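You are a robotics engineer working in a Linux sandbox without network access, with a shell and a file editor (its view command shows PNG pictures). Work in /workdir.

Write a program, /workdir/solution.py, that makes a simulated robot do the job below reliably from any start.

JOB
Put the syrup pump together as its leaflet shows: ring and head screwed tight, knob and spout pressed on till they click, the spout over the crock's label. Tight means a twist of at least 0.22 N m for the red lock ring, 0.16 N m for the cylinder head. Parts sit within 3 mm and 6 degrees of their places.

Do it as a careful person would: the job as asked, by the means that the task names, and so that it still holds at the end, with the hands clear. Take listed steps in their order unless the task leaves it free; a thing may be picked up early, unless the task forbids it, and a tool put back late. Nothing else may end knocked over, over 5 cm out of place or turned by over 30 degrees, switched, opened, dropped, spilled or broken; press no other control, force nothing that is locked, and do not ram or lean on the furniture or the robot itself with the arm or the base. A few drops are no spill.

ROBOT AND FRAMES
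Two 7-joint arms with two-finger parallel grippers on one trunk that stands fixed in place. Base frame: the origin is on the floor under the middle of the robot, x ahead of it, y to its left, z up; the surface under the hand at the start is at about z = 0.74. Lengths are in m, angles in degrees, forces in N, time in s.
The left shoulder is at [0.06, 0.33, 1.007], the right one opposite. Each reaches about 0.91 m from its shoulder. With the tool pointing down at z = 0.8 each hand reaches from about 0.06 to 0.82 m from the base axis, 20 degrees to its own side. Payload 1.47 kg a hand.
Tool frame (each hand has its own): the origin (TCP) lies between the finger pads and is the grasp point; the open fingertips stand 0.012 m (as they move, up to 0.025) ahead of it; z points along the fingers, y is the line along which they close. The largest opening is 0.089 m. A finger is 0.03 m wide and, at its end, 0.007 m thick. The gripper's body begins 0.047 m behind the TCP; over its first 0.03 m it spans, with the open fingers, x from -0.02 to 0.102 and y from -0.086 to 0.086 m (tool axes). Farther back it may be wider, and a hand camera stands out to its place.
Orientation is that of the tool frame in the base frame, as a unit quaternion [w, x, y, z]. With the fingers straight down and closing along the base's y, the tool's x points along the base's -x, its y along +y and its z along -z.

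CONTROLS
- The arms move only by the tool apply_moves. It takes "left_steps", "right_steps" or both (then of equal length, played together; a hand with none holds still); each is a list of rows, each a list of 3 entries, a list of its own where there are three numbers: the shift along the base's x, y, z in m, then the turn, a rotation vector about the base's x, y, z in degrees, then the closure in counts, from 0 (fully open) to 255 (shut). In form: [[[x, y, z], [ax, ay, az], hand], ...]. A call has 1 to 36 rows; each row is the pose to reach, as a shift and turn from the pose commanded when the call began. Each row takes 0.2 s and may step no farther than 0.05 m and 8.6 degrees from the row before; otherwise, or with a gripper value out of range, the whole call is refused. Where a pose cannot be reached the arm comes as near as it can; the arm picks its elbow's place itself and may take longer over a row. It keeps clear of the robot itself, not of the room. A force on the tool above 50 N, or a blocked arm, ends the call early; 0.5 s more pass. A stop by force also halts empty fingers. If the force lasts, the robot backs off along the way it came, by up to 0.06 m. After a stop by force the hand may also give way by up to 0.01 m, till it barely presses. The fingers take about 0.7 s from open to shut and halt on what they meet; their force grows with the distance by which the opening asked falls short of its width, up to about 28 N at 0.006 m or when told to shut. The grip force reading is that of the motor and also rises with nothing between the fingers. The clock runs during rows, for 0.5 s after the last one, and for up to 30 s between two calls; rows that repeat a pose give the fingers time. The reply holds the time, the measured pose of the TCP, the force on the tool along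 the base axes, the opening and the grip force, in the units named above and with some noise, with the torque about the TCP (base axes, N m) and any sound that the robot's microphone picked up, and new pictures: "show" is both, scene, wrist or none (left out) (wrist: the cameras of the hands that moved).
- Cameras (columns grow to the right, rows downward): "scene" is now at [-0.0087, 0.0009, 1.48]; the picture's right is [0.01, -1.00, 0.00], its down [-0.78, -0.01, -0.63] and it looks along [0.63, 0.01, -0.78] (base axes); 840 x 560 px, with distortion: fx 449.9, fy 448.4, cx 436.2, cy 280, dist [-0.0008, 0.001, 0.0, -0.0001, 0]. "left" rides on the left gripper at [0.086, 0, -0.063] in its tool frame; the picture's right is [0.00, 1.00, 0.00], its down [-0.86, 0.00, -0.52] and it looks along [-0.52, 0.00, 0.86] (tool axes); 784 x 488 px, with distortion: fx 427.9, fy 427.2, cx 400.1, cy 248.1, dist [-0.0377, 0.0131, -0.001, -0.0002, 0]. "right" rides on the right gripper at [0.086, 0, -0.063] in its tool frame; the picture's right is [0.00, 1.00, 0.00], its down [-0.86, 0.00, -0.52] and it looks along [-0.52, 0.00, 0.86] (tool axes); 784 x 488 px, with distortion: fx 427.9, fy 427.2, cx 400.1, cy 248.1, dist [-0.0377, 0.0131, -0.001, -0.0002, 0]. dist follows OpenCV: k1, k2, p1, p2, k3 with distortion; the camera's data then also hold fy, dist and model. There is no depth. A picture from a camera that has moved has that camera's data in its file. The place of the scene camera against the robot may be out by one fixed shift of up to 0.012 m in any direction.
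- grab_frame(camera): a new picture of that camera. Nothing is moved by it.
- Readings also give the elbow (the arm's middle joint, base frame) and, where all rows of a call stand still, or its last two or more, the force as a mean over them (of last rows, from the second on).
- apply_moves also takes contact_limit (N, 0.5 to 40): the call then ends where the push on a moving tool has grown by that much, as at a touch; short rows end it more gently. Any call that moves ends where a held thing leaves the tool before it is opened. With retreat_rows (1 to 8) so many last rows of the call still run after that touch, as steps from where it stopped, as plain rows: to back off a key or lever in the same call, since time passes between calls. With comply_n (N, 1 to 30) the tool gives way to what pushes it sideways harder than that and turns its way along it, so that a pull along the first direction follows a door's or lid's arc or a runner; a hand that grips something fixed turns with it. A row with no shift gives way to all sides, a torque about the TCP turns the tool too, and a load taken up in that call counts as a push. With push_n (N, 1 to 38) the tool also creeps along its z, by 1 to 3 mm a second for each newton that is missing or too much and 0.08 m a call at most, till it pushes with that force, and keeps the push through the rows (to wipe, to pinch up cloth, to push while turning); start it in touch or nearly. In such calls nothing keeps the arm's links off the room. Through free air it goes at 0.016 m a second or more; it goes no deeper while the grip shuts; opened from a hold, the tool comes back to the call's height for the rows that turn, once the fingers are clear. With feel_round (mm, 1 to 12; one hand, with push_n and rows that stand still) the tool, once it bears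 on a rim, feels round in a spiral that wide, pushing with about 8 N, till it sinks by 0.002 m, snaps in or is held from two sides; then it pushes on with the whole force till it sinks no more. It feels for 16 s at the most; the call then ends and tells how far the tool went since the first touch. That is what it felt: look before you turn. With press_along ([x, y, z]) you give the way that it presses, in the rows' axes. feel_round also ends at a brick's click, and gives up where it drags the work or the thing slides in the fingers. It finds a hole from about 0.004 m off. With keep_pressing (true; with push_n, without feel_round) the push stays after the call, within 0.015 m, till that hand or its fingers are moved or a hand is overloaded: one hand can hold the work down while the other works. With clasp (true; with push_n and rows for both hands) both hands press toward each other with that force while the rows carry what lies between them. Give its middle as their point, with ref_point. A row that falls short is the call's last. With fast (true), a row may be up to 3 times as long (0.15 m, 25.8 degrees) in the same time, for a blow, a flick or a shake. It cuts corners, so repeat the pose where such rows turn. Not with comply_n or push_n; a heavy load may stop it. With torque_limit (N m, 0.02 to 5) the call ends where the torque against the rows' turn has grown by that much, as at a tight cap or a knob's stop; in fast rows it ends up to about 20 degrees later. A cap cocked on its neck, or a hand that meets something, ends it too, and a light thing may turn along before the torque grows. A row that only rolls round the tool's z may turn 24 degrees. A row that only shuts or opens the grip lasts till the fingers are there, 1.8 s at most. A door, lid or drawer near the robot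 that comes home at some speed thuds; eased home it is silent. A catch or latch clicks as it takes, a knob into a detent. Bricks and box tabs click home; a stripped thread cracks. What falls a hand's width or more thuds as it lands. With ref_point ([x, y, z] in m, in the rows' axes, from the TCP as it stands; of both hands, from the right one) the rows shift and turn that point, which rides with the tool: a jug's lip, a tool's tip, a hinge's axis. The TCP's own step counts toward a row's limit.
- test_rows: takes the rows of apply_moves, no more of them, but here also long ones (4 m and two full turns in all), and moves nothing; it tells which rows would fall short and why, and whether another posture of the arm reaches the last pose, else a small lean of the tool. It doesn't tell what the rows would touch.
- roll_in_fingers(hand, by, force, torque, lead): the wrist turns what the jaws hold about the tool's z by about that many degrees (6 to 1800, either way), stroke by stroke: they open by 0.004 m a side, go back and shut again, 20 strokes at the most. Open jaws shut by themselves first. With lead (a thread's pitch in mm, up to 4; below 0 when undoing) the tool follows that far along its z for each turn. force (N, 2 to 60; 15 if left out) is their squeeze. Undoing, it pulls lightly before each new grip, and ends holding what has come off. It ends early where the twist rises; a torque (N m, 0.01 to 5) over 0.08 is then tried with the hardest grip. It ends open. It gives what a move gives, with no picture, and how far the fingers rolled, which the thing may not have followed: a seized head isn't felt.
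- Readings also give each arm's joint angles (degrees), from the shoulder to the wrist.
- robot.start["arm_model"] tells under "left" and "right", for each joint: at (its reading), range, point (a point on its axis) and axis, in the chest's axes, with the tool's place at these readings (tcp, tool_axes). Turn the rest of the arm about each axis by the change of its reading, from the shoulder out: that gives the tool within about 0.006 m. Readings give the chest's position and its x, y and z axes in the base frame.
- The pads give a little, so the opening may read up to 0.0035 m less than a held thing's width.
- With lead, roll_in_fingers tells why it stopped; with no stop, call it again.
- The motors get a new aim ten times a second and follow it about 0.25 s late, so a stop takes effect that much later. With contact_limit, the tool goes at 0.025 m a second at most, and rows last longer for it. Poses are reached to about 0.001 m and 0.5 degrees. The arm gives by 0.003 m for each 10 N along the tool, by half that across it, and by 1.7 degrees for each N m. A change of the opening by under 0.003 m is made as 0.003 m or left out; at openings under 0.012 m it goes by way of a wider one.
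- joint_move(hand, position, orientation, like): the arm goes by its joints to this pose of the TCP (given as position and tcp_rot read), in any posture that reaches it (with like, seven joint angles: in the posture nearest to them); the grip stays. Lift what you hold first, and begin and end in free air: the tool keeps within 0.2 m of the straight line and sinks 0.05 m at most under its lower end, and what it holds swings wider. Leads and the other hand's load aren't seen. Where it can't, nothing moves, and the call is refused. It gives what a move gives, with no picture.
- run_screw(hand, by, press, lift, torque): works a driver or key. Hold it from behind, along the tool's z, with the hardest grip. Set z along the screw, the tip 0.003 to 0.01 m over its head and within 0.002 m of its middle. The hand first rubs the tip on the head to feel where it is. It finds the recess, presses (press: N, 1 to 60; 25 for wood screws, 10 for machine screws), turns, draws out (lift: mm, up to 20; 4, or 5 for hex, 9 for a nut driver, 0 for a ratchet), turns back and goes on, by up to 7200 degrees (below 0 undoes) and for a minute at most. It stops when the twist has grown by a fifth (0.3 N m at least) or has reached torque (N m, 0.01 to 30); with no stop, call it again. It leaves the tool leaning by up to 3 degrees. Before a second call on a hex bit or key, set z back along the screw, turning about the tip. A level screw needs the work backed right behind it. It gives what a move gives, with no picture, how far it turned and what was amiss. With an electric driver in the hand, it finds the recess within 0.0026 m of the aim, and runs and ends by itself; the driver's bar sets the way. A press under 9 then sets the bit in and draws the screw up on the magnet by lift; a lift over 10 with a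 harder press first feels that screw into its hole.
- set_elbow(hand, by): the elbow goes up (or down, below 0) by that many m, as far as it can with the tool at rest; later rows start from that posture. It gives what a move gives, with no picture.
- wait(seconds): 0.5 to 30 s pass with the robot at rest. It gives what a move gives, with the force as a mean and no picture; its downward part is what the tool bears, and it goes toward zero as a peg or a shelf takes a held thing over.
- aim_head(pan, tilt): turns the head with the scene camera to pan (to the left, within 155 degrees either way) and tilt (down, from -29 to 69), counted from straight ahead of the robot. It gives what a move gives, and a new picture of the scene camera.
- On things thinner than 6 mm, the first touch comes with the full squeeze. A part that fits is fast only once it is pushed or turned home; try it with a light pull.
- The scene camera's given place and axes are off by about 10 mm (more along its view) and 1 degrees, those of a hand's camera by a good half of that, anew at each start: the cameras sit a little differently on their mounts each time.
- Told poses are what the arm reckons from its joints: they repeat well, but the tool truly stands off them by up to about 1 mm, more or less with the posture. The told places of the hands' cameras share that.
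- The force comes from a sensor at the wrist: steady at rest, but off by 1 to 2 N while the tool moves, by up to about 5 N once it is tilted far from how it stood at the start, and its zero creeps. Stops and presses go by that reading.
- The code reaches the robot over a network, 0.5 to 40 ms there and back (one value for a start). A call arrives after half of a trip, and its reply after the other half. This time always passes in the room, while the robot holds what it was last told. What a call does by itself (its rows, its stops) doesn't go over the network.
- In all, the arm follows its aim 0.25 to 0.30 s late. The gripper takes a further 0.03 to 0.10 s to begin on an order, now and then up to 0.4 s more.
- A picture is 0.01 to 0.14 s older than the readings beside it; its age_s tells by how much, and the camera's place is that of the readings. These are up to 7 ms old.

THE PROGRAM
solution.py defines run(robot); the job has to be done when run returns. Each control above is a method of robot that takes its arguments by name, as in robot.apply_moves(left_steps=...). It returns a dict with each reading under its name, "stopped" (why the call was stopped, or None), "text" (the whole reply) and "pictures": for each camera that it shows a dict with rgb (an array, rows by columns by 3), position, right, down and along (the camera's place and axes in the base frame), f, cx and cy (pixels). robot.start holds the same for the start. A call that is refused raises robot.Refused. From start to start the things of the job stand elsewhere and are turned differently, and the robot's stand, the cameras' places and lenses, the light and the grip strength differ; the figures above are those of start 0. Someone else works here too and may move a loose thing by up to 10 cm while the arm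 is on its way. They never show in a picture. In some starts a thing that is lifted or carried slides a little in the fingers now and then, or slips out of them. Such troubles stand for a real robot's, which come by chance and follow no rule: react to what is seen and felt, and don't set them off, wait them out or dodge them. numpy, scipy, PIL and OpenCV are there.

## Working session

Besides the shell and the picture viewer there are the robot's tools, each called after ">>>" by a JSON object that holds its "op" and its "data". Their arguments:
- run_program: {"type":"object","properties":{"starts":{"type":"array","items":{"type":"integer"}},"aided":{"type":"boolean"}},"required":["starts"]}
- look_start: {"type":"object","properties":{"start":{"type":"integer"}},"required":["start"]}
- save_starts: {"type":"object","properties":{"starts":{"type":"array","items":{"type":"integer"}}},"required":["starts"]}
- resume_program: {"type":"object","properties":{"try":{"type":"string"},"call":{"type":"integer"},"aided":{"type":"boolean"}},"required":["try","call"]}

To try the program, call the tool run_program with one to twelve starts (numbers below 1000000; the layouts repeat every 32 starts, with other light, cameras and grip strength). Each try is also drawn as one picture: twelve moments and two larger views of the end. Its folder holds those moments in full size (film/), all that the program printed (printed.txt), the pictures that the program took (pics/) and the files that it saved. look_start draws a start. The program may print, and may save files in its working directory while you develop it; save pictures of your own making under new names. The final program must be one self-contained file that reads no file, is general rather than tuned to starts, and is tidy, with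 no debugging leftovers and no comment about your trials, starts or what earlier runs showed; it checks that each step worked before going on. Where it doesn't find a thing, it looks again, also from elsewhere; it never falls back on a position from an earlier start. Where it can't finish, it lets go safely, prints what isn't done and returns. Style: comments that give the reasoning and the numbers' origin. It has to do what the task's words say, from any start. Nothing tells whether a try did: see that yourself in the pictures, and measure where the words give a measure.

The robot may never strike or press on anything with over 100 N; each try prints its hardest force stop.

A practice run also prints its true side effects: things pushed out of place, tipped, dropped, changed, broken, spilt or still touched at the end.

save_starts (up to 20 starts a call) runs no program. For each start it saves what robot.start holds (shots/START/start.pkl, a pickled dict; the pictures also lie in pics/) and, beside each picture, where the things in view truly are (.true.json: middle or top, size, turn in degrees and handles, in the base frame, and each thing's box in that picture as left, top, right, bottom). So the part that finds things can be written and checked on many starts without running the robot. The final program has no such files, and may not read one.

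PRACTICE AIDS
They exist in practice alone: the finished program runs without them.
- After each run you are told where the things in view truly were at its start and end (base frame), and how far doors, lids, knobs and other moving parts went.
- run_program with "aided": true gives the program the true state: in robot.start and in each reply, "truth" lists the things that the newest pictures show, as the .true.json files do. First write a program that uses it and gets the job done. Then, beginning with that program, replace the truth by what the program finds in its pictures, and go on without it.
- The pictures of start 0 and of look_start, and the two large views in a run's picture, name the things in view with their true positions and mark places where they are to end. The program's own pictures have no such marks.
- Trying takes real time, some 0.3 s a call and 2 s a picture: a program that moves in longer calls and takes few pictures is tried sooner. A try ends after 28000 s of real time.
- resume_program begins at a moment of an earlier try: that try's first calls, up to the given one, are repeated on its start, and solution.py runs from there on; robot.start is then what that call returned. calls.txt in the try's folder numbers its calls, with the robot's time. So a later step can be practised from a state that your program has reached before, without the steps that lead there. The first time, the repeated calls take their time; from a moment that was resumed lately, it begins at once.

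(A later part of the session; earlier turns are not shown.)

```bash
cd /workdir && ls && wc -l src/*.py && cat dev/mk.sh && ls runs | tail -20
```

```text
dev
pics
runs
shots
solution.py
src
start0
    13 src/00_head.py
    96 src/10_geom.py
   229 src/20_shapes.py
    68 src/25_parts.py
    47 src/28_hand.py
   259 src/30_view.py
   122 src/35_search.py
   333 src/40_bench.py
    79 src/50_chain.py
   305 src/55_arm.py
   111 src/60_grasp.py
   549 src/70_job.py
  2211 total
#!/bin/bash
# mk.sh final | mk.sh dev ["python statements"]
cd /workdir
if [ "$1" = final ]; then cat src/*.py > solution.py; else cat src/*.py dev/hook.py > solution.py; echo "$2" >> solution.py; fi
python -c "
import os; os.chdir('/tmp'); exec(open('/workdir/solution.py').read())"
022_start19
022_start3
022_start9
023_start0
023_start19
023_start3
023_start9
024_start9
025_start9
026_start9
027_start0
027_start12
027_start13
028_start11
028_start12
028_start18
028_start20
028_start23
028_start28
028_start30
```

```bash
cd /workdir && cat src/70_job.py | head -520
```

```text
# ---------------------------------------------------------------------------------------------
# The job
# ---------------------------------------------------------------------------------------------

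PITCH = 2  # mm for each turn, of both threads
# Where a part is tried next if it doesn't go in: two rings, finer than its play of about 2 mm.
SPIRAL = MM * np.vstack([0 * X, 1.8 * turn(Z, [0, 180, 60, 240, 120, 300]) @ X,
                         3.6 * turn(Z, np.arange(0, 360, 36)) @ X])
RISER = Grip(22, (120,), 104, RISER_X, (0, 180))  # where the pump is held to slide it
WALL = Grip(5, (88,), 70, 82.5, (90, 270))  # ... and the empty crock


def lettering(view, crock, others):
    """How strongly light and dark alternate along the middle of the crock's +x wall.

    The wall is glossy and mirrors the table, so the label is told by its letters, not its colour.
    Gives None if the view doesn't show that place.
    """
    points = carry(crock, np.mgrid[85.5:86, -25:25:0.5, 38:66].T[:, :, 0] * MM)
    seen = view.sees(points.reshape(-1, 3), others).reshape(points.shape[:2])
    light = np.log(sample(view.rgb, view.project(points)).mean(2) + 10)
    fine, broad = (ndimage.gaussian_filter(light, (1, width)) for width in (1, 6))
    return np.mean(abs(fine - broad)[seen]) if seen.mean() > 0.3 else None


class Job:
    def __init__(self, robot):
        self.link, self.bench = Link(robot), Bench()
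        self.arms = [Arm(self.link, side, self.bench) for side in ('left', 'right')]
        self.arm = self.arms[0]  # the one at work; the other is parked
        self.crock = self.bench.crock
        self.plan = Plan()  # the last one
        self.failures = []  # (arm, tool pose) of the plans that didn't work for this part

    def use(self, arm):
        self.arms[arm is self.arms[0]].park()
        self.arm = arm
        return arm

    def spotter(self, place):
        """The arm that looks at a place: the one with a load, else the nearer one."""
        if self.arm.held:
            return self.arm
        return self.use(min(self.arms, key=lambda arm: norm(arm.chain.shoulder - place)
                            - 0.1 * (arm is self.arm)))

    # Finding things

    def survey(self):
        """Each hand looks down on its half of the bench from six places. Its fingers stand at
        three openings in these pictures, which so tell as well where its camera truly sits.
        """
        groups = []
        stations = [(0.38, 0.41), (0.63, 0.41), (0.68, 0.19), (0.66, -0.03), (0.38, -0.03),
                    (0.38, 0.19)]
        for arm in map(self.use, self.arms):
            shots = []
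            for (x, y), opening in zip(stations, [0.019, 0.054, WIDEST, 0.019, 0.054, WIDEST]):
                eye = np.array([x, y * arm.sign, 1.16])
                ahead = turn_onto(-Z, [max(0.52 - x, 0), 0, TABLE - eye[2]])
                rotation = ahead @ turn(Z, 90 * arm.sign) @ turn(Y, 31) @ DOWN
                arm.go(pose(rotation, eye - rotation @ CAMERA[:3, 3]))
                arm.grip(opening)
                shots.append(arm.shoot())
            arm.camera, _ = camera_in_tool(shots)
            # Most of what the pictures show is grey table.
            pixels = np.vstack([picture['rgb'][::8, ::8].reshape(-1, 3) for picture, _ in shots])
            arm.grey = np.median((pixels + 1.0) / (pixels.mean(1, keepdims=True) + 1), 0)
            groups.append([arm.view(*shot) for shot in shots])
        self.bench.find_all(groups)
        for thing in self.bench.things:
            if thing.pose is None:
                self.search_for(thing)
        self.bench.strangers = strange_heights(sum(groups, []), self.bench.standing())

    def search_for(self, thing):
        """Looks for a thing anew, all over the bench if need be. Gives whether it was found."""
        spots = [np.array([x, y, TABLE]) for x in (0.35, 0.58, 0.81) for y in (-0.3, 0.03, 0.36)]
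        hint = np.r_[thing.hint, TABLE]
        best = None, 0
        for spot in [hint] + sorted(spots, key=lambda spot: norm(spot - hint)):
            arm = self.spotter(spot)
            eyes = spot + 0.36 * Z + 0.1 * turn(Z, [60, 180, 300]) @ X
            views = arm.past_load([arm.look_from(eye, spot) for eye in eyes])
            found = self.bench.find(thing, [views], spot - 0.2, spot + 0.2)
            best = max(best, found, key=lambda one: one[1])
            if best[1] > (SURE + LIKELY) / 2:
                break
        if best[1] > LIKELY:
            self.bench.put(thing, best[0])
        return best[1] > LIKELY

    def recover(self, thing):
        if not self.search_for(thing):
            raise Trouble(f'the {thing.name} is nowhere to be seen')

    def locate(self, thing, views):
        """Measures a thing in close views. Gives whether they showed it about where it was
        thought to be. If they didn't show it at all, it is looked for anew.
        """
        before, middle = thing.pose, thing.middle
        frame, match = thing.measure(before, views, 6)
        if match < SURE:  # someone may have moved it, by up to 0.1 m
            found = self.bench.find(thing, [views], middle - 0.13, middle + 0.13)
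            frame, match = found if found[1] > max(1.1 * match, LIKELY) else (frame, match)
        if match < FAINT:
            self.recover(thing)
            return False
        self.bench.put(thing, frame)
        return norm(thing.middle - middle) < 0.025

    @staticmethod
    def still_there(thing, views):
        """A last look, as someone may have moved the thing while the hand came."""
        return fit(thing.shape, thing.pose, views, (0.5, 0.5, 0.5, 1, 1, 1), 2)[1] > FAINT

    def find_label(self):
        """Looks whether the label is on the crock's near end; else it is on the far one."""
        bench, crock = self.bench, self.crock
        if crock.pose is None:
            self.recover(crock)
        for aside in (0, 0.1, -0.1):
            wall, eye = carry(crock.pose, [[0.085, 0, 0.05], [0.24, aside, 0.26]])
            view = self.spotter(wall).look_from(eye, wall)
            if self.locate(crock, [view]):
                score = lettering(view, crock.pose, bench.standing())
                if score is not None:
                    # The letters give about 0.2, the bare wall about 0.01.
                    bench.label = bench.label if score > 0.06 else -bench.label
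                    return bench.put(crock, crock.pose)
        raise Trouble("the crock's near end is hidden")

    # Taking a part and putting it down

    def planner(self, part, crock):
        """A planner for carrying a part, with the crock at some pose."""
        things = self.bench.standing(part, self.crock) + [(self.crock.shape, crock)]
        relief = Relief(things, self.bench.strangers, (part.shape, part.pose))
        return Planner(self.arms, relief, self.failures)

    def way_onto(self, part, crock, ceiling=np.inf):
        seat = crock @ part.seat(part.loose)
        return self.planner(part, crock).carrying(part, part.pose, seat, ceiling)

    def make_room(self, part):
        """Slides the crock aside if that makes an awkward part much easier to take and put on."""
        now, ceiling = self.crock.pose, self.way_onto(part, self.crock.pose).cost - 5
        if ceiling < 6:
            return
        options = [(20 * np.hypot(x, y) + abs(yaw) / 30, pose(turn(Z, yaw), [x, y, 0]))
                   for x, y, yaw in product((0.05, 0, -0.04, -0.08, -0.13),
                                            (-0.05, 0, 0.03, 0.07, 0.12), (-30, 0, 30))]
        foot = CROCK.skin[CROCK.skin[:, 2] < 3.5 * MM][::3]
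        relief, best = self.bench.relief(self.crock), None
        for bother, change in sorted(options, key=lambda option: option[0]):
            place = shifted(now, change[:3, 3]) @ pose(change[:3, :3])
            room = relief.room(carry(np.array([now, *line(now, place, 0.01)]), foot)).min(1)
            if room.min() >= min(room[0], 6 * MM) and room[-1] > 8 * MM:
                plan = self.way_onto(part, place, ceiling - bother)
                if plan.arm:
                    best, ceiling = place, plan.cost + bother
        if best is None:
            return
        handle = (self.bench.body, RISER) if self.bench.levels else (self.crock, WALL)
        arm = self.reach_for(*handle)
        if near(self.crock.pose, now, 6 * MM, 4):
            arm.seize(handle[1].width)
            hold = inverse(arm.tool) @ self.crock.pose
            arm.move(best @ inverse(hold), 4, contact_limit=12)
            self.bench.put(self.crock, arm.tool @ hold)
        arm.release()

    def make_plan(self, part):
        """Plans a part's way onto the pump, or, if no one grasp will do, to a better pose on the
        bench. Gives whether it is the first.
        """
        self.plan = self.way_onto(part, self.crock.pose)
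        if self.plan.arm:
            return True
        planner = self.planner(part, self.crock.pose)
        spot = planner.relief.free_spot(part.shape.reach + 0.04)
        # A part that stands on a peg can be turned there; else it is laid on the table.
        stops = [turned(part.pose, turn(Z, yaw), part.pose[:3, 3]) for yaw in (90, -90, 180)
                 if lean(part.pose) < 12 and 0 not in part.rests]
        for rest, yaw in product(part.rests, range(0, 360, 45)):
            stop = pose(turn(Z, yaw) @ turn(X, rest)) @ pose(place=-part.shape.middle)
            stops.append(shifted(stop, spot - carry(stop, part.shape.skin)[:, 2].min() * Z))
        for stop in map(part.tidied, stops):
            if planner.carrying(part, stop, self.bench.placed(part, part.loose), 25).arm:
                self.plan = planner.carrying(part, part.pose, stop)
                if self.plan.arm:
                    return False
        part.pose = None
        raise Trouble('no hand can get at it')

    def approach(self, part):
        """Brings the open fingers over a part. Gives whether the plan leads onto the pump."""
        for attempt in range(5):
            if not attempt or not self.way_onto(part, self.crock.pose).arm:
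                self.make_room(part)
            self.make_plan(part)
            first, arm = self.plan, self.use(self.plan.arm)
            if not self.locate(part, arm.look_closely(first.pick, part.middle)):
                continue
            direct = self.make_plan(part)
            # What was measured holds only for the posture from which it was seen.
            pick = self.plan.pick
            if self.plan.arm is arm and angle_between(pick[:3, 2], first.pick[:3, 2]) < 35:
                arm.grip((part.grip.width + GAPE) * MM)
                top = carry(part.pose, part.shape.skin)[:, 2].max()
                arm.go(shifted(pick, (top + 0.02 - carry(pick, arm.bulk)[:, 2].min()) * Z))
                if self.still_there(part, [arm.look()]):
                    return direct
        raise Trouble("its place couldn't be made out")

    def take(self, part):
        """Picks a part up. Gives whether it is held so that it can go onto the pump."""
        if part.pose is None:
            self.recover(part)
        direct = self.approach(part)
        arm, plan = self.arm, self.plan
        touched = arm.touches(plan.pick, step=4)
        seen = inverse(arm.tool) @ plan.start
        if touched:  # e.g. on what the part leans against; enough of it may be between the pads
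            contacts = np.array([[part.grip.x, 0, height] for height in part.grip.heights]) * MM
            x, _, z = carry(seen, contacts).T
            inside = np.minimum(15 * MM - abs(x), fingertip(part.grip.width * MM) - z)
            if inside.max() < 2 * MM:
                raise Trouble('the fingers came down on something')
            plan.contact = contacts[np.argmax(inside)]
        arm.seize(part.grip.width)
        # The pads centre the part and square it up; only errors along their faces stay.
        rotation = turn(swing(inverse(plan.grasp), seen) * Y, 1) @ plan.grasp[:3, :3].T
        arm.hold = pose(rotation, carry(seen, plan.contact) * [1, 0, 1]) @ pose(place=-plan.contact)
        arm.held, part.pose = part, plan.start
        arm.move(raised(arm.tool, 35), 5)
        return direct

    def set_down(self, frame):
        """Puts the held part on the bench."""
        arm, part = self.arm, self.arm.held
        tool = frame @ inverse(arm.hold)
        arm.go(raised(tool, 35))
        arm.touches(raised(tool, -3))
        self.bench.put(part, part.tidied(frame))
        arm.release()

    def let_go(self):
        """After a trouble: puts a held part back where it was, and frees the fingers."""
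        if self.arm.held:
            self.set_down(self.arm.held.pose)
        elif self.arm.tool[2, 3] < TALLEST:
            self.arm.release()

    # Putting a part on the pump

    def check_hold(self, views):
        """Measures the held part in the fingers. The camera sees it from one side only, so what
        was known before the grip is kept for a small part, unless it has clearly slid.
        """
        arm, part = self.arm, self.arm.held
        if part.sketch:  # from so near, any of the spring's coils passes for its end
            return
        views, up = [view.from_tool() for view in views], arm.hold[:3, 2]
        slack = (0.7, 4, 2 * (part is not self.bench.cover) + 0.3, 3, 0.2, 3)
        axes = np.c_[np.cross(Y, up), Y, up]
        kept = fit(part.shape, arm.hold, views, [0.05] * 6, 0.5)
        slid = fit(part.shape, arm.hold, views, slack, 8, axes=axes, pivot=self.plan.contact)
        if slid[1] > kept[1] + 0.12 * part.round:
            arm.hold = slid[0]

    def opening_for(self, part, views):
        """The pose in which a part enters, from a fit of just the piece that takes it."""
        bench, seat = self.bench, self.bench.placed(part, part.entry)
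        if part is bench.body:
            return seat
        # The plunger's rod can lean; the pump body only has play in the crock.
        on_rod = part.entry > MOUTH + 10
        host = bench.plunger if on_rod else bench.body
        pivot = carry(inverse(bench.placed(host)), seat[:3, 3])
        slack = (1.5, 1.5, 0.02, 2, 2, 1) if on_rod else (0.02, 0.02, 1, 2, 2, 1)
        frame, match = fit(host.shape, bench.placed(host), views, slack, 4,
                           [(bench.pump(host), self.crock.pose)], pivot=pivot)
        if match < FAINT:
            return seat
        facing = heading(frame if part is bench.cover else seat)
        return pose(turn(Z, facing), [*carry(frame, pivot)[:2], seat[2, 3]])

    def aim(self, part):
        """Brings the held part over its opening, and gives the pose in which it enters there."""
        arm = self.arm
        for _ in range(5):
            seat = self.bench.placed(part, part.entry)
            views = arm.look_closely(seat @ inverse(arm.hold), seat[:3, 3])
            self.check_hold(views)
            if self.locate(self.crock, arm.past_load(views)):
                entry = self.opening_for(part, arm.past_load(views))
                arm.go(raised(entry @ inverse(arm.hold), 25))
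                arm.touches(raised(entry @ inverse(arm.hold), 10))
                views = [arm.look()]
                self.check_hold(views)
                if self.still_there(self.crock, arm.past_load(views)):
                    return entry
        raise Trouble("the crock's place couldn't be made out")

    def put_on(self, part):
        """Lowers the held part into its place on the pump and lets go of it."""
        arm, entry = self.arm, self.aim(part)
        if part is self.bench.body:
            self.ease_into_crock(entry)
        elif part.entry > part.loose:
            entry = self.feel_into(part, entry)
        end = raised(entry, part.loose - part.entry) @ inverse(arm.hold)
        if part.entry == part.loose:
            arm.settle(raised(end, 3), arm.hold[:3, 3])
        # The spout mustn't click yet: it can't be turned once it has, and is squared up first.
        if part.drops or part is self.bench.spout:
            arm.touches(end)
        else:
            arm.touches(raised(end, -6 - part.rubs), 5 + part.rubs)
        short = (arm.tool - end)[2, 3] / MM
        if short > 4 and not part.push:
            raise Trouble(f'it stuck {short:.0f} mm short of its seat')
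        proud = short if part.push and short > 3 else 0
        self.bench.mount(part, part.home if part.drops else part.loose + proud)
        arm.release()

    def feel_into(self, part, entry):
        """Lowers the held part into its opening, trying round about if it lands on the rim."""
        arm = self.arm
        for offset in SPIRAL:
            tool = shifted(entry, offset) @ inverse(arm.hold)
            arm.settle(raised(tool, 4), arm.hold[:3, 3])
            arm.touches(raised(tool, -9 - 0.6 * part.rubs), 3 + part.rubs, 1.5)
            if arm.tool[2, 3] < tool[2, 3] - 4.5 * MM:
                return shifted(entry, offset)
            arm.move(raised(tool, 8), 5)
            self.check_hold([arm.look()])  # the rim may have shifted it in the fingers
        raise Trouble("it doesn't go in")

    def ease_into_crock(self, entry):
        """The body has 2 mm of play and the rim no lead-in: so one end goes in first, tilted and
        well clear of its wall, and slides up to that wall before the other end comes down.
        """
        arm = self.arm
        steps = (8, 6, 7), (8, -8, 7), (-3, -8, 7), (-2, -12, 0), (-1, -30, 0)  # inward, up, tilt
        for aside, yaw in ((0, 0), (2, 0), (-2, 0), (0, 1.2), (0, -1.2), (2, -1.2), (-2, 1.2)):
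            ways = np.array([[
                entry @ pose(turn(Z, yaw), np.array([-side * inward, aside, up]) * MM)
                @ turned(pose(), turn(Y, side * tilt), side * BODY.high[0] * X) @ inverse(arm.hold)
                for inward, up, tilt in steps] for side in (-1, 1)])
            slack = np.minimum(arm.chain.slack(ways).min(1), 0.03)
            above, inside, at_wall, level, deeper = ways[np.argmax(slack)]
            arm.settle(above, arm.hold[:3, 3])
            if not arm.touches(inside, 4):
                arm.move(at_wall, 3)
                if not (arm.touches(level, 5, 1) or arm.touches(deeper, 5)):
                    return
            arm.move(raised(arm.tool, 12 + (above - arm.tool)[2, 3] / MM), 5)
            self.check_hold([arm.look()])  # the rim may have turned it in the fingers
        raise Trouble("it doesn't go into the crock")

    # Fastening a part

    def reach_for(self, thing, grip):
        """Brings the open fingers round a part that is on the pump, or round the crock's wall."""
        bench = self.bench
        for _ in range(4):
            frame = bench.placed(thing)
            planner = Planner(self.arms, bench.round_about(thing), self.failures)
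            self.plan = planner.bearing(grip, frame)
            if not self.plan.arm:
                raise Trouble('no hand can get at it')
            arm = self.use(self.plan.arm)
            seen = self.inspect(thing)
            if near(seen, frame, 0.025, 20) and self.arm is arm:
                tool = seen @ self.plan.grasp
                arm.grip((grip.width + GAPE) * MM if grip.width else 0)
                arm.go(raised(tool, 45))
                if self.still_there(self.crock, [arm.look()]):
                    arm.touches(tool)
                    if not near(arm.tool, tool, 8 * MM, 4):
                        raise Trouble('the fingers came down on something')
                    return arm
        raise Trouble("the crock's place couldn't be made out")

    def press(self, part, clicks):
        """Presses a push fit home, no harder than it takes."""
        arm = self.reach_for(part, part.push)
        free = arm.read('contact_force')
        if part.push.width:
            # The pads square the spout up by its tube. Held there it would jam askew, so they
            # let go again and press on its cap.
            arm.seize(part.push.width)
            arm.grip((part.push.width + 3) * MM)
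        for force in (14, 20, 26, 32, 36, 38, 38):
            arm.push(force, free)
            if self.link.clicks > clicks:
                break
        arm.ease(free)
        arm.release()
        if part.clicks and self.link.clicks == clicks:
            raise Trouble("it didn't click")

    def stroke(self, part, axis):
        """How far the hand can go back about a thread's axis, clear and at ease, and how far it
        can turn from there.
        """
        arm, relief, angles = self.arm, self.bench.round_about(part), np.arange(-150, 151, 10)
        frames, now = turned(arm.tool, turn(Z, angles), axis), len(angles) // 2
        costs = arm.effort(frames, relief) + relief.crowding(carry(raised(frames, -3), arm.bulk))
        joints = arm.chain.solve(frames)[0][:, :6]
        free = (costs < costs[now] + 3) & np.all(abs(joints - joints[now]) < 45, 1)
        runs = ndimage.label(free | (abs(angles) <= 20))[0]
        nearest = sorted(angles[runs == runs[now]], key=abs)[:16]
        return max(nearest), np.ptp(nearest)

    def screw(self, part):
        """Runs a ring down its thread in strokes, clockwise, and tightens it.

        By its own weight the crock holds just 0.2 N m, so toward the thread's end the hand presses
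        it onto the table. There the strokes are slow as well, since a stop takes effect late.
        """
        arm = self.reach_for(part, part.grip)
        axis = (arm.tool @ inverse(self.plan.grasp))[:3, 3]
        by, span = self.stroke(part, axis)
        start = raised(turned(arm.tool, turn(Z, by), axis), -self.bench.levels[part])
        snug, tight, wound = False, False, 0
        while wound < 5 * 360:
            level = self.bench.levels[part]
            left = 360 * (level - part.home) / PITCH
            back = turn(Z, np.linspace(-by, 0, int(by / 8) + 2))
            arm.follow(turned(raised(start, level), back, axis))
            free, slack = arm.read('contact_force'), arm.twist(axis)
            arm.seize(part.grip.width)
            if snug or left < 120:
                arm.push(11, free)
            if snug:
                snug, tight = False, self.tighten(part, axis, slack)
            elif left < 120:
                snug = arm.circle(axis, -min(span, 59), 3, torque_limit=0.16)
                snug = snug or arm.twist(axis) - slack > 0.12
            else:
                by = min(span, left - 90)
                snug = arm.circle(axis, -by, sink=PITCH * by / 360, torque_limit=0.16)
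            arm.ease(free)
            if tight:
                return arm.release()
            by = max(swing(arm.tool, start)[2], 3)
            wound += by
            self.bench.mount(part, max(level - PITCH * by / 360, part.home + 0.1))
            arm.grip((part.grip.width + GAPE) * MM)
        raise Trouble("it doesn't get tight")

    def tighten(self, part, axis, slack):
        """Twists a snug ring in small steps, reading the twist at rest, until that is well over
        what the job asks. Gives whether it got there.
        """
        for step in range(20):
            self.arm.circle(axis, -1.5)
            twist = self.arm.twist(axis) - slack
            if twist > part.torque + 0.14:
                return True
            if step > 5 and twist < 0.08:
                break
        return False

    # Checking

    def inspect(self, thing):
        """Makes sure that a part is on the pump, and gives its pose there. It is seen from where
        the hand works on it, or from above if it lies deep in a tube.
        """
        bench = self.bench
        for _ in range(3):
            frame = bench.placed(thing)
            if thing.drops:
                mouth = bench.placed(thing, MOUTH)[:3, 3]
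                views = [self.arm.look_from(mouth + 0.17 * Z, mouth)]
            else:
                views = self.arm.look_closely(frame @ self.plan.grasp, frame[:3, 3])
            if self.locate(self.crock, views):
                break
        guess, rest = bench.placed(thing), [(bench.pump(thing), self.crock.pose)]
        if thing is self.crock:
            return guess
        frame, match = fit(thing.sketch or thing.shape, guess, views, (2, 2, 2, 2, 2, 1), 4, rest)
        if match * thing.evidence(frame, views, rest) > 0.7 * FAINT:
            return shifted(guess, (frame - guess)[:3, 3] * [1, 1, 0])
        if self.search_for(thing):
            bench.mount(thing, None)
            raise Trouble("it isn't on the pump")
        print(f"{thing.name}: it was felt to go on and lies nowhere else, but can't be made out")
        return guess

    def assemble(self, part, clicks):
        """Does one step of the leaflet, from whatever state an earlier try has left."""
        levels = self.bench.levels
        for _ in range(3):
            if part not in levels:
                if self.take(part):
                    self.put_on(part)
                else:
                    self.set_down(self.plan.goal)
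        if part not in levels:
            raise Trouble("it couldn't be brought within reach")
        if part.torque and levels[part] != part.home:
            self.screw(part)
        elif levels[part] != part.home and self.link.clicks == clicks:
            self.press(part, clicks)
        self.bench.mount(part, part.home)
        self.inspect(part)

    def collect(self):
        """Gets ready for another try. Whatever went wrong may have moved the crock."""
        self.let_go()
        if self.plan.arm:
            self.failures.append((self.plan.arm, self.plan.pick))
        if self.crock.pose is not None:
            self.recover(self.crock)
```

```bash
cd /workdir && sed -n 520,560p src/70_job.py; cat src/55_arm.py
```

```text
            self.recover(self.crock)

    def persist(self, name, step, *arguments):
        """Tries a step until it works, a few times at most. Gives whether it did."""
        self.failures = []
        for attempt in range(7):
            try:
                if attempt:
                    self.collect()
                step(*arguments)
                return True
            except Trouble as trouble:
                print(f'{name}: {trouble}')
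        return False

    def finish(self):
        for arm in (self.arm, *self.arms):
            arm.park()


def run(robot):
    job = Job(robot)
    left = list(job.bench.parts)
    if job.persist('survey', job.survey) and job.persist('label', job.find_label):
        while left and job.persist(left[0].name, job.assemble, left[0], job.link.clicks):
            del left[0]
    if left:
        job.persist('letting go', job.let_go)
    job.persist('parking', job.finish)
    print('Not done: ' + ', '.join(part.name for part in left) if left else 'The pump is together.')
class Refusal(Trouble):
    """The robot refused a call, and nothing has moved."""


class Link:
    """The robot, with its latest readings and a count of the clicks that it has heard."""

    def __init__(self, robot):
        self.robot, self.readings, self.clicks = robot, dict(robot.start), 0

    def call(self, control, **arguments):
        try:
            reply = getattr(self.robot, control)(**arguments)
        except self.robot.Refused as refusal:
            raise Refusal(f'{control} was refused: {refusal}') from refusal
        self.readings.update(reply)
        self.clicks += any(sound in str(reply.get('heard')) for sound in ('snap', 'click'))
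        return reply


class Arm:
    """One arm with its hand and camera, and the part that it holds."""

    def __init__(self, link, side, bench):
        self.link, self.side, self.bench = link, side, bench
        start = link.readings
        chest = pose(np.transpose(start['chest axes']), start['chest position'])
        self.chain = Chain(start['arm_model'][side], chest)
        self.sign = np.sign(self.chain.shoulder[1])
        self.parking = pose(turn(Z, -60 * self.sign) @ DOWN, [0.3, 0.5 * self.sign, 1.08])
        self.told = inverse(self.tool) @ told_camera(start['pictures'][side])
        self.camera, self.grey = CAMERA, np.ones(3)  # as they are found to be
        self.opening = WIDEST  # as asked for
        self.held, self.hold = None, None  # a part, and its pose in the tool's frame

    def read(self, name):
        return np.array(self.link.readings[f'{self.side}_{name}'])

    @property
    def tool(self):
        rotation = Rotation.from_quat(self.read('tcp_rot'), scalar_first=True)
        return pose(rotation.as_matrix(), self.read('position'))

    @property
    def bulk(self):
        """Points on the hand and on what it holds, in the tool's frame."""
        points = hand_points(round(self.read('width') / MM))
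        if self.held:
            skin = self.held.shape.skin
            points = np.vstack([points, carry(self.hold, skin[::len(skin) // 800 + 1])])
        return points

    def effort(self, frames, relief):
        """A cost for each tool pose: low in an easy posture, infinite where there is none."""
        slack, costs = self.chain.slack(frames), np.full(len(frames), np.inf)
        within = slack > 4 * MM
        if not within.any():
            return costs
        joints, reached = self.chain.solve(frames[within])
        elbow, wrist = np.moveaxis(self.chain.forward(joints)[1][:, [3, 5]], 1, 0)
        # The forearm is about 0.1 m thick.
        forearm = np.linspace(wrist, elbow, 12, axis=1)[:, :, None] + 0.05 * (Ball.CIRCLE[::4] - Z)
        shortfalls = [(0.05 - slack[within]) / 0.022, (abs(joints[:, 6]) - 115) / 30,
                      (20 - self.chain.room(joints)) / 10, abs(joints[:, 4]) / 120,
                      (0.3 - norm(wrist[:, :2])) / 0.04,  # near the trunk, or the parked hand
                      (0.28 - norm(wrist[:, :2] - self.parking[:2, 3] * [1, -1])) / 0.05]
        costs[within] = (np.sum(np.maximum(shortfalls, 0) ** 2, 0) + np.where(reached, 0, np.inf)
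                         + relief.crowding(forearm.reshape(len(joints), -1, 3)))
        return costs

    def strain(self, frames):
        """The cost of tool poses for the arm and for the hand as it is now."""
        relief, flat = self.bench.relief(self.held), frames.reshape(-1, 4, 4)
        costs = self.effort(flat, relief) + relief.crowding(carry(raised(flat, -10), self.bulk))
        return costs.reshape(frames.shape[:-2])

    def act(self, control, **arguments):
        """Runs a control that moves. Gives whether a limit that was asked for ended it."""
        stopped = self.link.call(control, **arguments)['stopped'] or ''
        if self.held and ('left the tool' in stopped or self.read('width') < 3 * MM):
            self.held.pose, self.held.hint, self.held = None, self.tool[:2, 3], None
            raise Trouble('it slipped out of the fingers')
        if stopped and 'asked' not in stopped and 'on nothing' not in stopped:
            raise Trouble(stopped)
        return 'asked' in stopped

    def follow(self, frames, **options):
        """Moves through tool poses, a row for each. Gives whether a limit ended that.

        Rows count from the measured pose, so that errors don't add up, and there are few enough
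        in a call that it turns by less than half a turn.
        """
        closure = int(np.clip(255 * (1 - self.opening / WIDEST), 0, 255))
        for some in np.array_split(frames, (len(frames) + 19) // 20):
            shifts, turns = (some - self.tool)[:, :3, 3], swing(self.tool, some)
            rows = [[*row, closure] for row in zip(shifts.tolist(), turns.tolist())]
            if self.act('apply_moves', **{f'{self.side}_steps': rows}, **options):
                return True
        return False

    def move(self, goal, step=25, **options):
        """Moves straight to a tool pose, by so many mm a row."""
        return self.follow(line(self.tool, goal, step * MM), **options)

    def grip(self, opening):
        self.opening = opening
        self.follow(self.tool[None])

    def seize(self, width):
        """Shuts the fingers on something that is so many mm wide."""
        self.grip(0)
        if abs(self.read('width') / MM - width) > 3.5:
            raise Trouble("the fingers didn't close on it as they should")

    def touches(self, goal, limit=3, step=3):
        """Moves slowly toward a tool pose, and gives whether something stopped it. The force
        reading wavers on the move, so a stop only counts when a second try gets no farther.
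        """
        reached = None
        while self.move(goal, step, contact_limit=limit):
            if reached is not None and near(self.tool, reached, 1.5 * MM, 1):
                return True
            reached, step = self.tool, min(step, 1.5)
        return False

    def settle(self, goal, point):
        """Comes down to a tool pose so that a point of the tool's frame is just in its place.

        The arm ignores aims that change by under a millimetre, so the corrections ride on small
        steps down. Each takes out only a share of the error, as some of that is chance.
        """
        self.move(raised(goal, 4), 10)
        for height in (2, 0):
            error = carry(raised(goal, height), point) - carry(self.tool, point)
            self.move(shifted(self.tool, error * [0.6, 0.6, 1]))

    def push(self, force, free):
        """Presses down with a force, counted from the reading in free air, which stays until the
        hand eases off. The arm gives aslant, so the aim yields to the side force that has built up.
        """
        aside = (self.read('contact_force') - free) * [0.3, 0.3, 0] * MM
        self.follow(np.array([shifted(self.tool, aside)] * 8), press_along=[0, 0, -1],
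                    push_n=float(np.clip(force + free[2], 1, 38)))

    def ease(self, free):
        """Lifts the aim until the force reads as in free air. The arm gives 0.8 mm a newton."""
        for _ in range(5):
            load = (self.read('contact_force') - free)[2]
            if load < 2:
                break
            self.move(raised(self.tool, 0.7 * load), 8)

    def circle(self, axis, degrees, step=8, sink=0, **options):
        """Turns the hand about an upright axis while it sinks by some mm. Gives whether a limit
        ended that.
        """
        shares = np.linspace(0, 1, int(abs(degrees) / step) + 2)[1:]
        way = turned(self.tool, turn(Z, degrees * shares), axis)
        return self.follow(raised(way, -sink * shares), **options)

    def twist(self, axis):
        """The torque on the hand about an upright axis."""
        lever = self.tool[:3, 3] - axis
        return (self.read('torque') + np.cross(lever, self.read('contact_force')))[2]

    def drawn_in(self, frames, slack):
        """Tool poses, brought so much nearer to the shoulder that the arm keeps some slack."""
        for _ in range(3):
            inward = unit((self.chain.shoulder - carry(frames, -0.25 * Z)) * [1, 1, 0])
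            short = np.maximum(slack - self.chain.slack(frames), 0)
            frames = shifted(frames, short[..., None] * inward)
        return frames

    def rise(self, frame, height):
        """The way straight up from a tool pose, drawn in where the arm's reach gets short."""
        lift = max(height - frame[2, 3], 0) / MM
        way = raised(frame, np.linspace(0, lift, int(np.ceil(lift / 20)) + 1))
        return self.drawn_in(way, min(self.chain.slack(frame), 0.02))

    def swing_over(self, frame, joints):
        """Goes to a tool pose by the joints. The robot refuses a way that bulges much; such a
        way is made in two halves.
        """
        orientation = Rotation.from_matrix(frame[:3, :3]).as_quat(scalar_first=True)
        try:
            self.act('joint_move', hand=self.side, position=frame[:3, 3].tolist(),
                     orientation=orientation.tolist(), like=joints.tolist())
        except Refusal:
            half = (self.read('joint angles') + joints) / 2
            if abs(joints - half).max() < 15:
                return self.move(frame)
            self.swing_over(self.chain.forward(half[None])[0][0], half)
            self.swing_over(frame, joints)

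    def go(self, goal):
        """Travels to a tool pose in free air, as low as is clear of what stands in the way.

        A short way is made by rows. A long one is made by the joints, which also unwinds the
        wrist and brings the arm back into its easy posture. There the robot picks the way itself
        and may sink by 50 mm on it, so that is done high over all of the pump's parts.
        """
        relief, bulk = self.bench.relief(self.held), self.bulk
        for height in (TABLE, *np.arange(0.86, 1.19, 0.04)):
            up, down = self.rise(self.tool, height), self.rise(goal, height)[::-1]
            first = self.chain.solve(up[-1:], self.read('joint angles'))[0][0]
            last = self.chain.solve(down[:1])[0][0]
            short = np.all(abs(last - first) < [25, 25, 25, 35, 50, 35, 125])
            across = np.vstack([up[-1:], line(up[-1], down[0], 10 * MM)])
            if short:
                crowding = relief.crowding(carry(across, bulk))
                if crowding.max() < 0.5 + crowding[[0, -1]].max():
                    break
            else:
                arc = self.chain.forward(np.linspace(first, last, 40))[0]
                points = carry(raised(np.vstack([across[::2], arc]), -50), bulk)
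                high = points[..., 2].min() > relief.heights.max()
                if high and not relief.crowding(points).any():
                    break
        if len(up) > 1:
            self.follow(up[1:])
        if short:
            self.move(down[0])
        else:
            self.swing_over(down[0], last)
        if len(down) > 1:
            self.follow(down[1:])
        if not near(self.tool, goal, 8 * MM, 4):
            raise Trouble("the arm didn't get there")

    def release(self):
        """Opens the fingers a little if they are (nearly) shut, and draws them clear."""
        self.held = None
        if self.opening < 0.016:
            self.grip(self.read('width') + GAPE * MM)
        self.move(self.tool @ pose(place=-35 * MM * Z), 10)
        self.follow(self.rise(self.tool, self.tool[2, 3] + 30 * MM))

    def park(self):
        if not near(self.tool, self.parking, 0.02, 10):
            self.go(self.parking)

    def shoot(self):
        """A picture and the opening in it. A picture is a little old, so the arm rests first."""
        self.act('wait', seconds=0.5)
        picture = self.link.call('grab_frame', camera=self.side)['pictures'][self.side]
        return picture, float(self.read('width'))

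    def view(self, picture, opening):
        tool = told_camera(picture) @ inverse(self.told)
        return View(picture, tool @ self.camera, tool, opening, self.grey)

    def look(self):
        return self.view(*self.shoot())

    def past_load(self, views):
        """The views with the held part blanked out."""
        if not self.held:
            return views
        return [masked([view], [(self.held.shape, view.tool @ self.hold)], 8)[0] for view in views]

    def clear_view(self):
        """Gets empty fingers out of the camera's way."""
        if not self.held and self.opening < WIDEST:
            self.grip(WIDEST)

    def look_from(self, eye, target):
        """A view of a target from a place, or from as near to it as the camera can be brought."""
        self.clear_view()
        higher, nearer = np.mgrid[0:0.11:0.05, 0:0.25:0.06].reshape(2, -1, 1)
        inward = unit((self.chain.shoulder - eye) * [1, 1, 0])
        eyes = eye + higher * unit(eye - target) + nearer * inward
        cameras = np.array([pose(turn_onto(Z, target - place), place) for place in eyes])
        frames = cameras[:, None] @ pose(turn(Z, np.arange(0, 360, 30))) @ inverse(CAMERA)
        costs = (self.strain(frames) + 15 * higher + 80 * nearer + ((180 - lean(frames)) / 40) ** 2
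                 + norm(swing(self.tool, frames.reshape(-1, 4, 4))).reshape(len(eyes), -1) / 150)
        self.go(cheapest(frames, costs))
        return self.look()

    def look_closely(self, frame, point):
        """Two views of a point from behind the tool pose that is going to work there.

        The arm's errors change with its posture, so the views differ from that pose by little
        more than a roll of the wrist. A hand that lies low is raised; one with a wide load stands
        aside, so that the camera sees past it.
        """
        self.clear_view()
        load = carry(self.hold, self.held.shape.skin)[:, 0].max() if self.held else 0
        upright = turn_vector(turn_onto(frame[:3, 2], -Z))
        rolls = pose(turn(Z, np.arange(-80, 81, 20)))
        options = list(product((0, 0.4, 0.8), (0.08, 0.11, 0.15, 0.2)))
        wanted = np.array([turned(frame, turn(upright, share), point) @ rolls
                           @ pose(place=[min(0.02 - load, 0), 0, -back])
                           for share, back in options])
        frames = self.drawn_in(wanted, 0.02)
        strain = self.strain(frames) + (norm((frames - wanted)[..., :3, 3]) / 0.03) ** 2
        sweeps = sliding_window_view(strain, 5, axis=1).max(-1)
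        costs = sweeps + (np.array(options) @ [3, 15])[:, None] + [0.6, 0.2, 0, 0.2, 0.6]
        views = []
        ends = cheapest(np.stack([frames[:, :5], frames[:, 4:]], 2), costs)
        for end in sorted(ends, key=lambda end: norm(swing(self.tool, end))):
            self.go(end)
            views.append(self.look())
        return views
```

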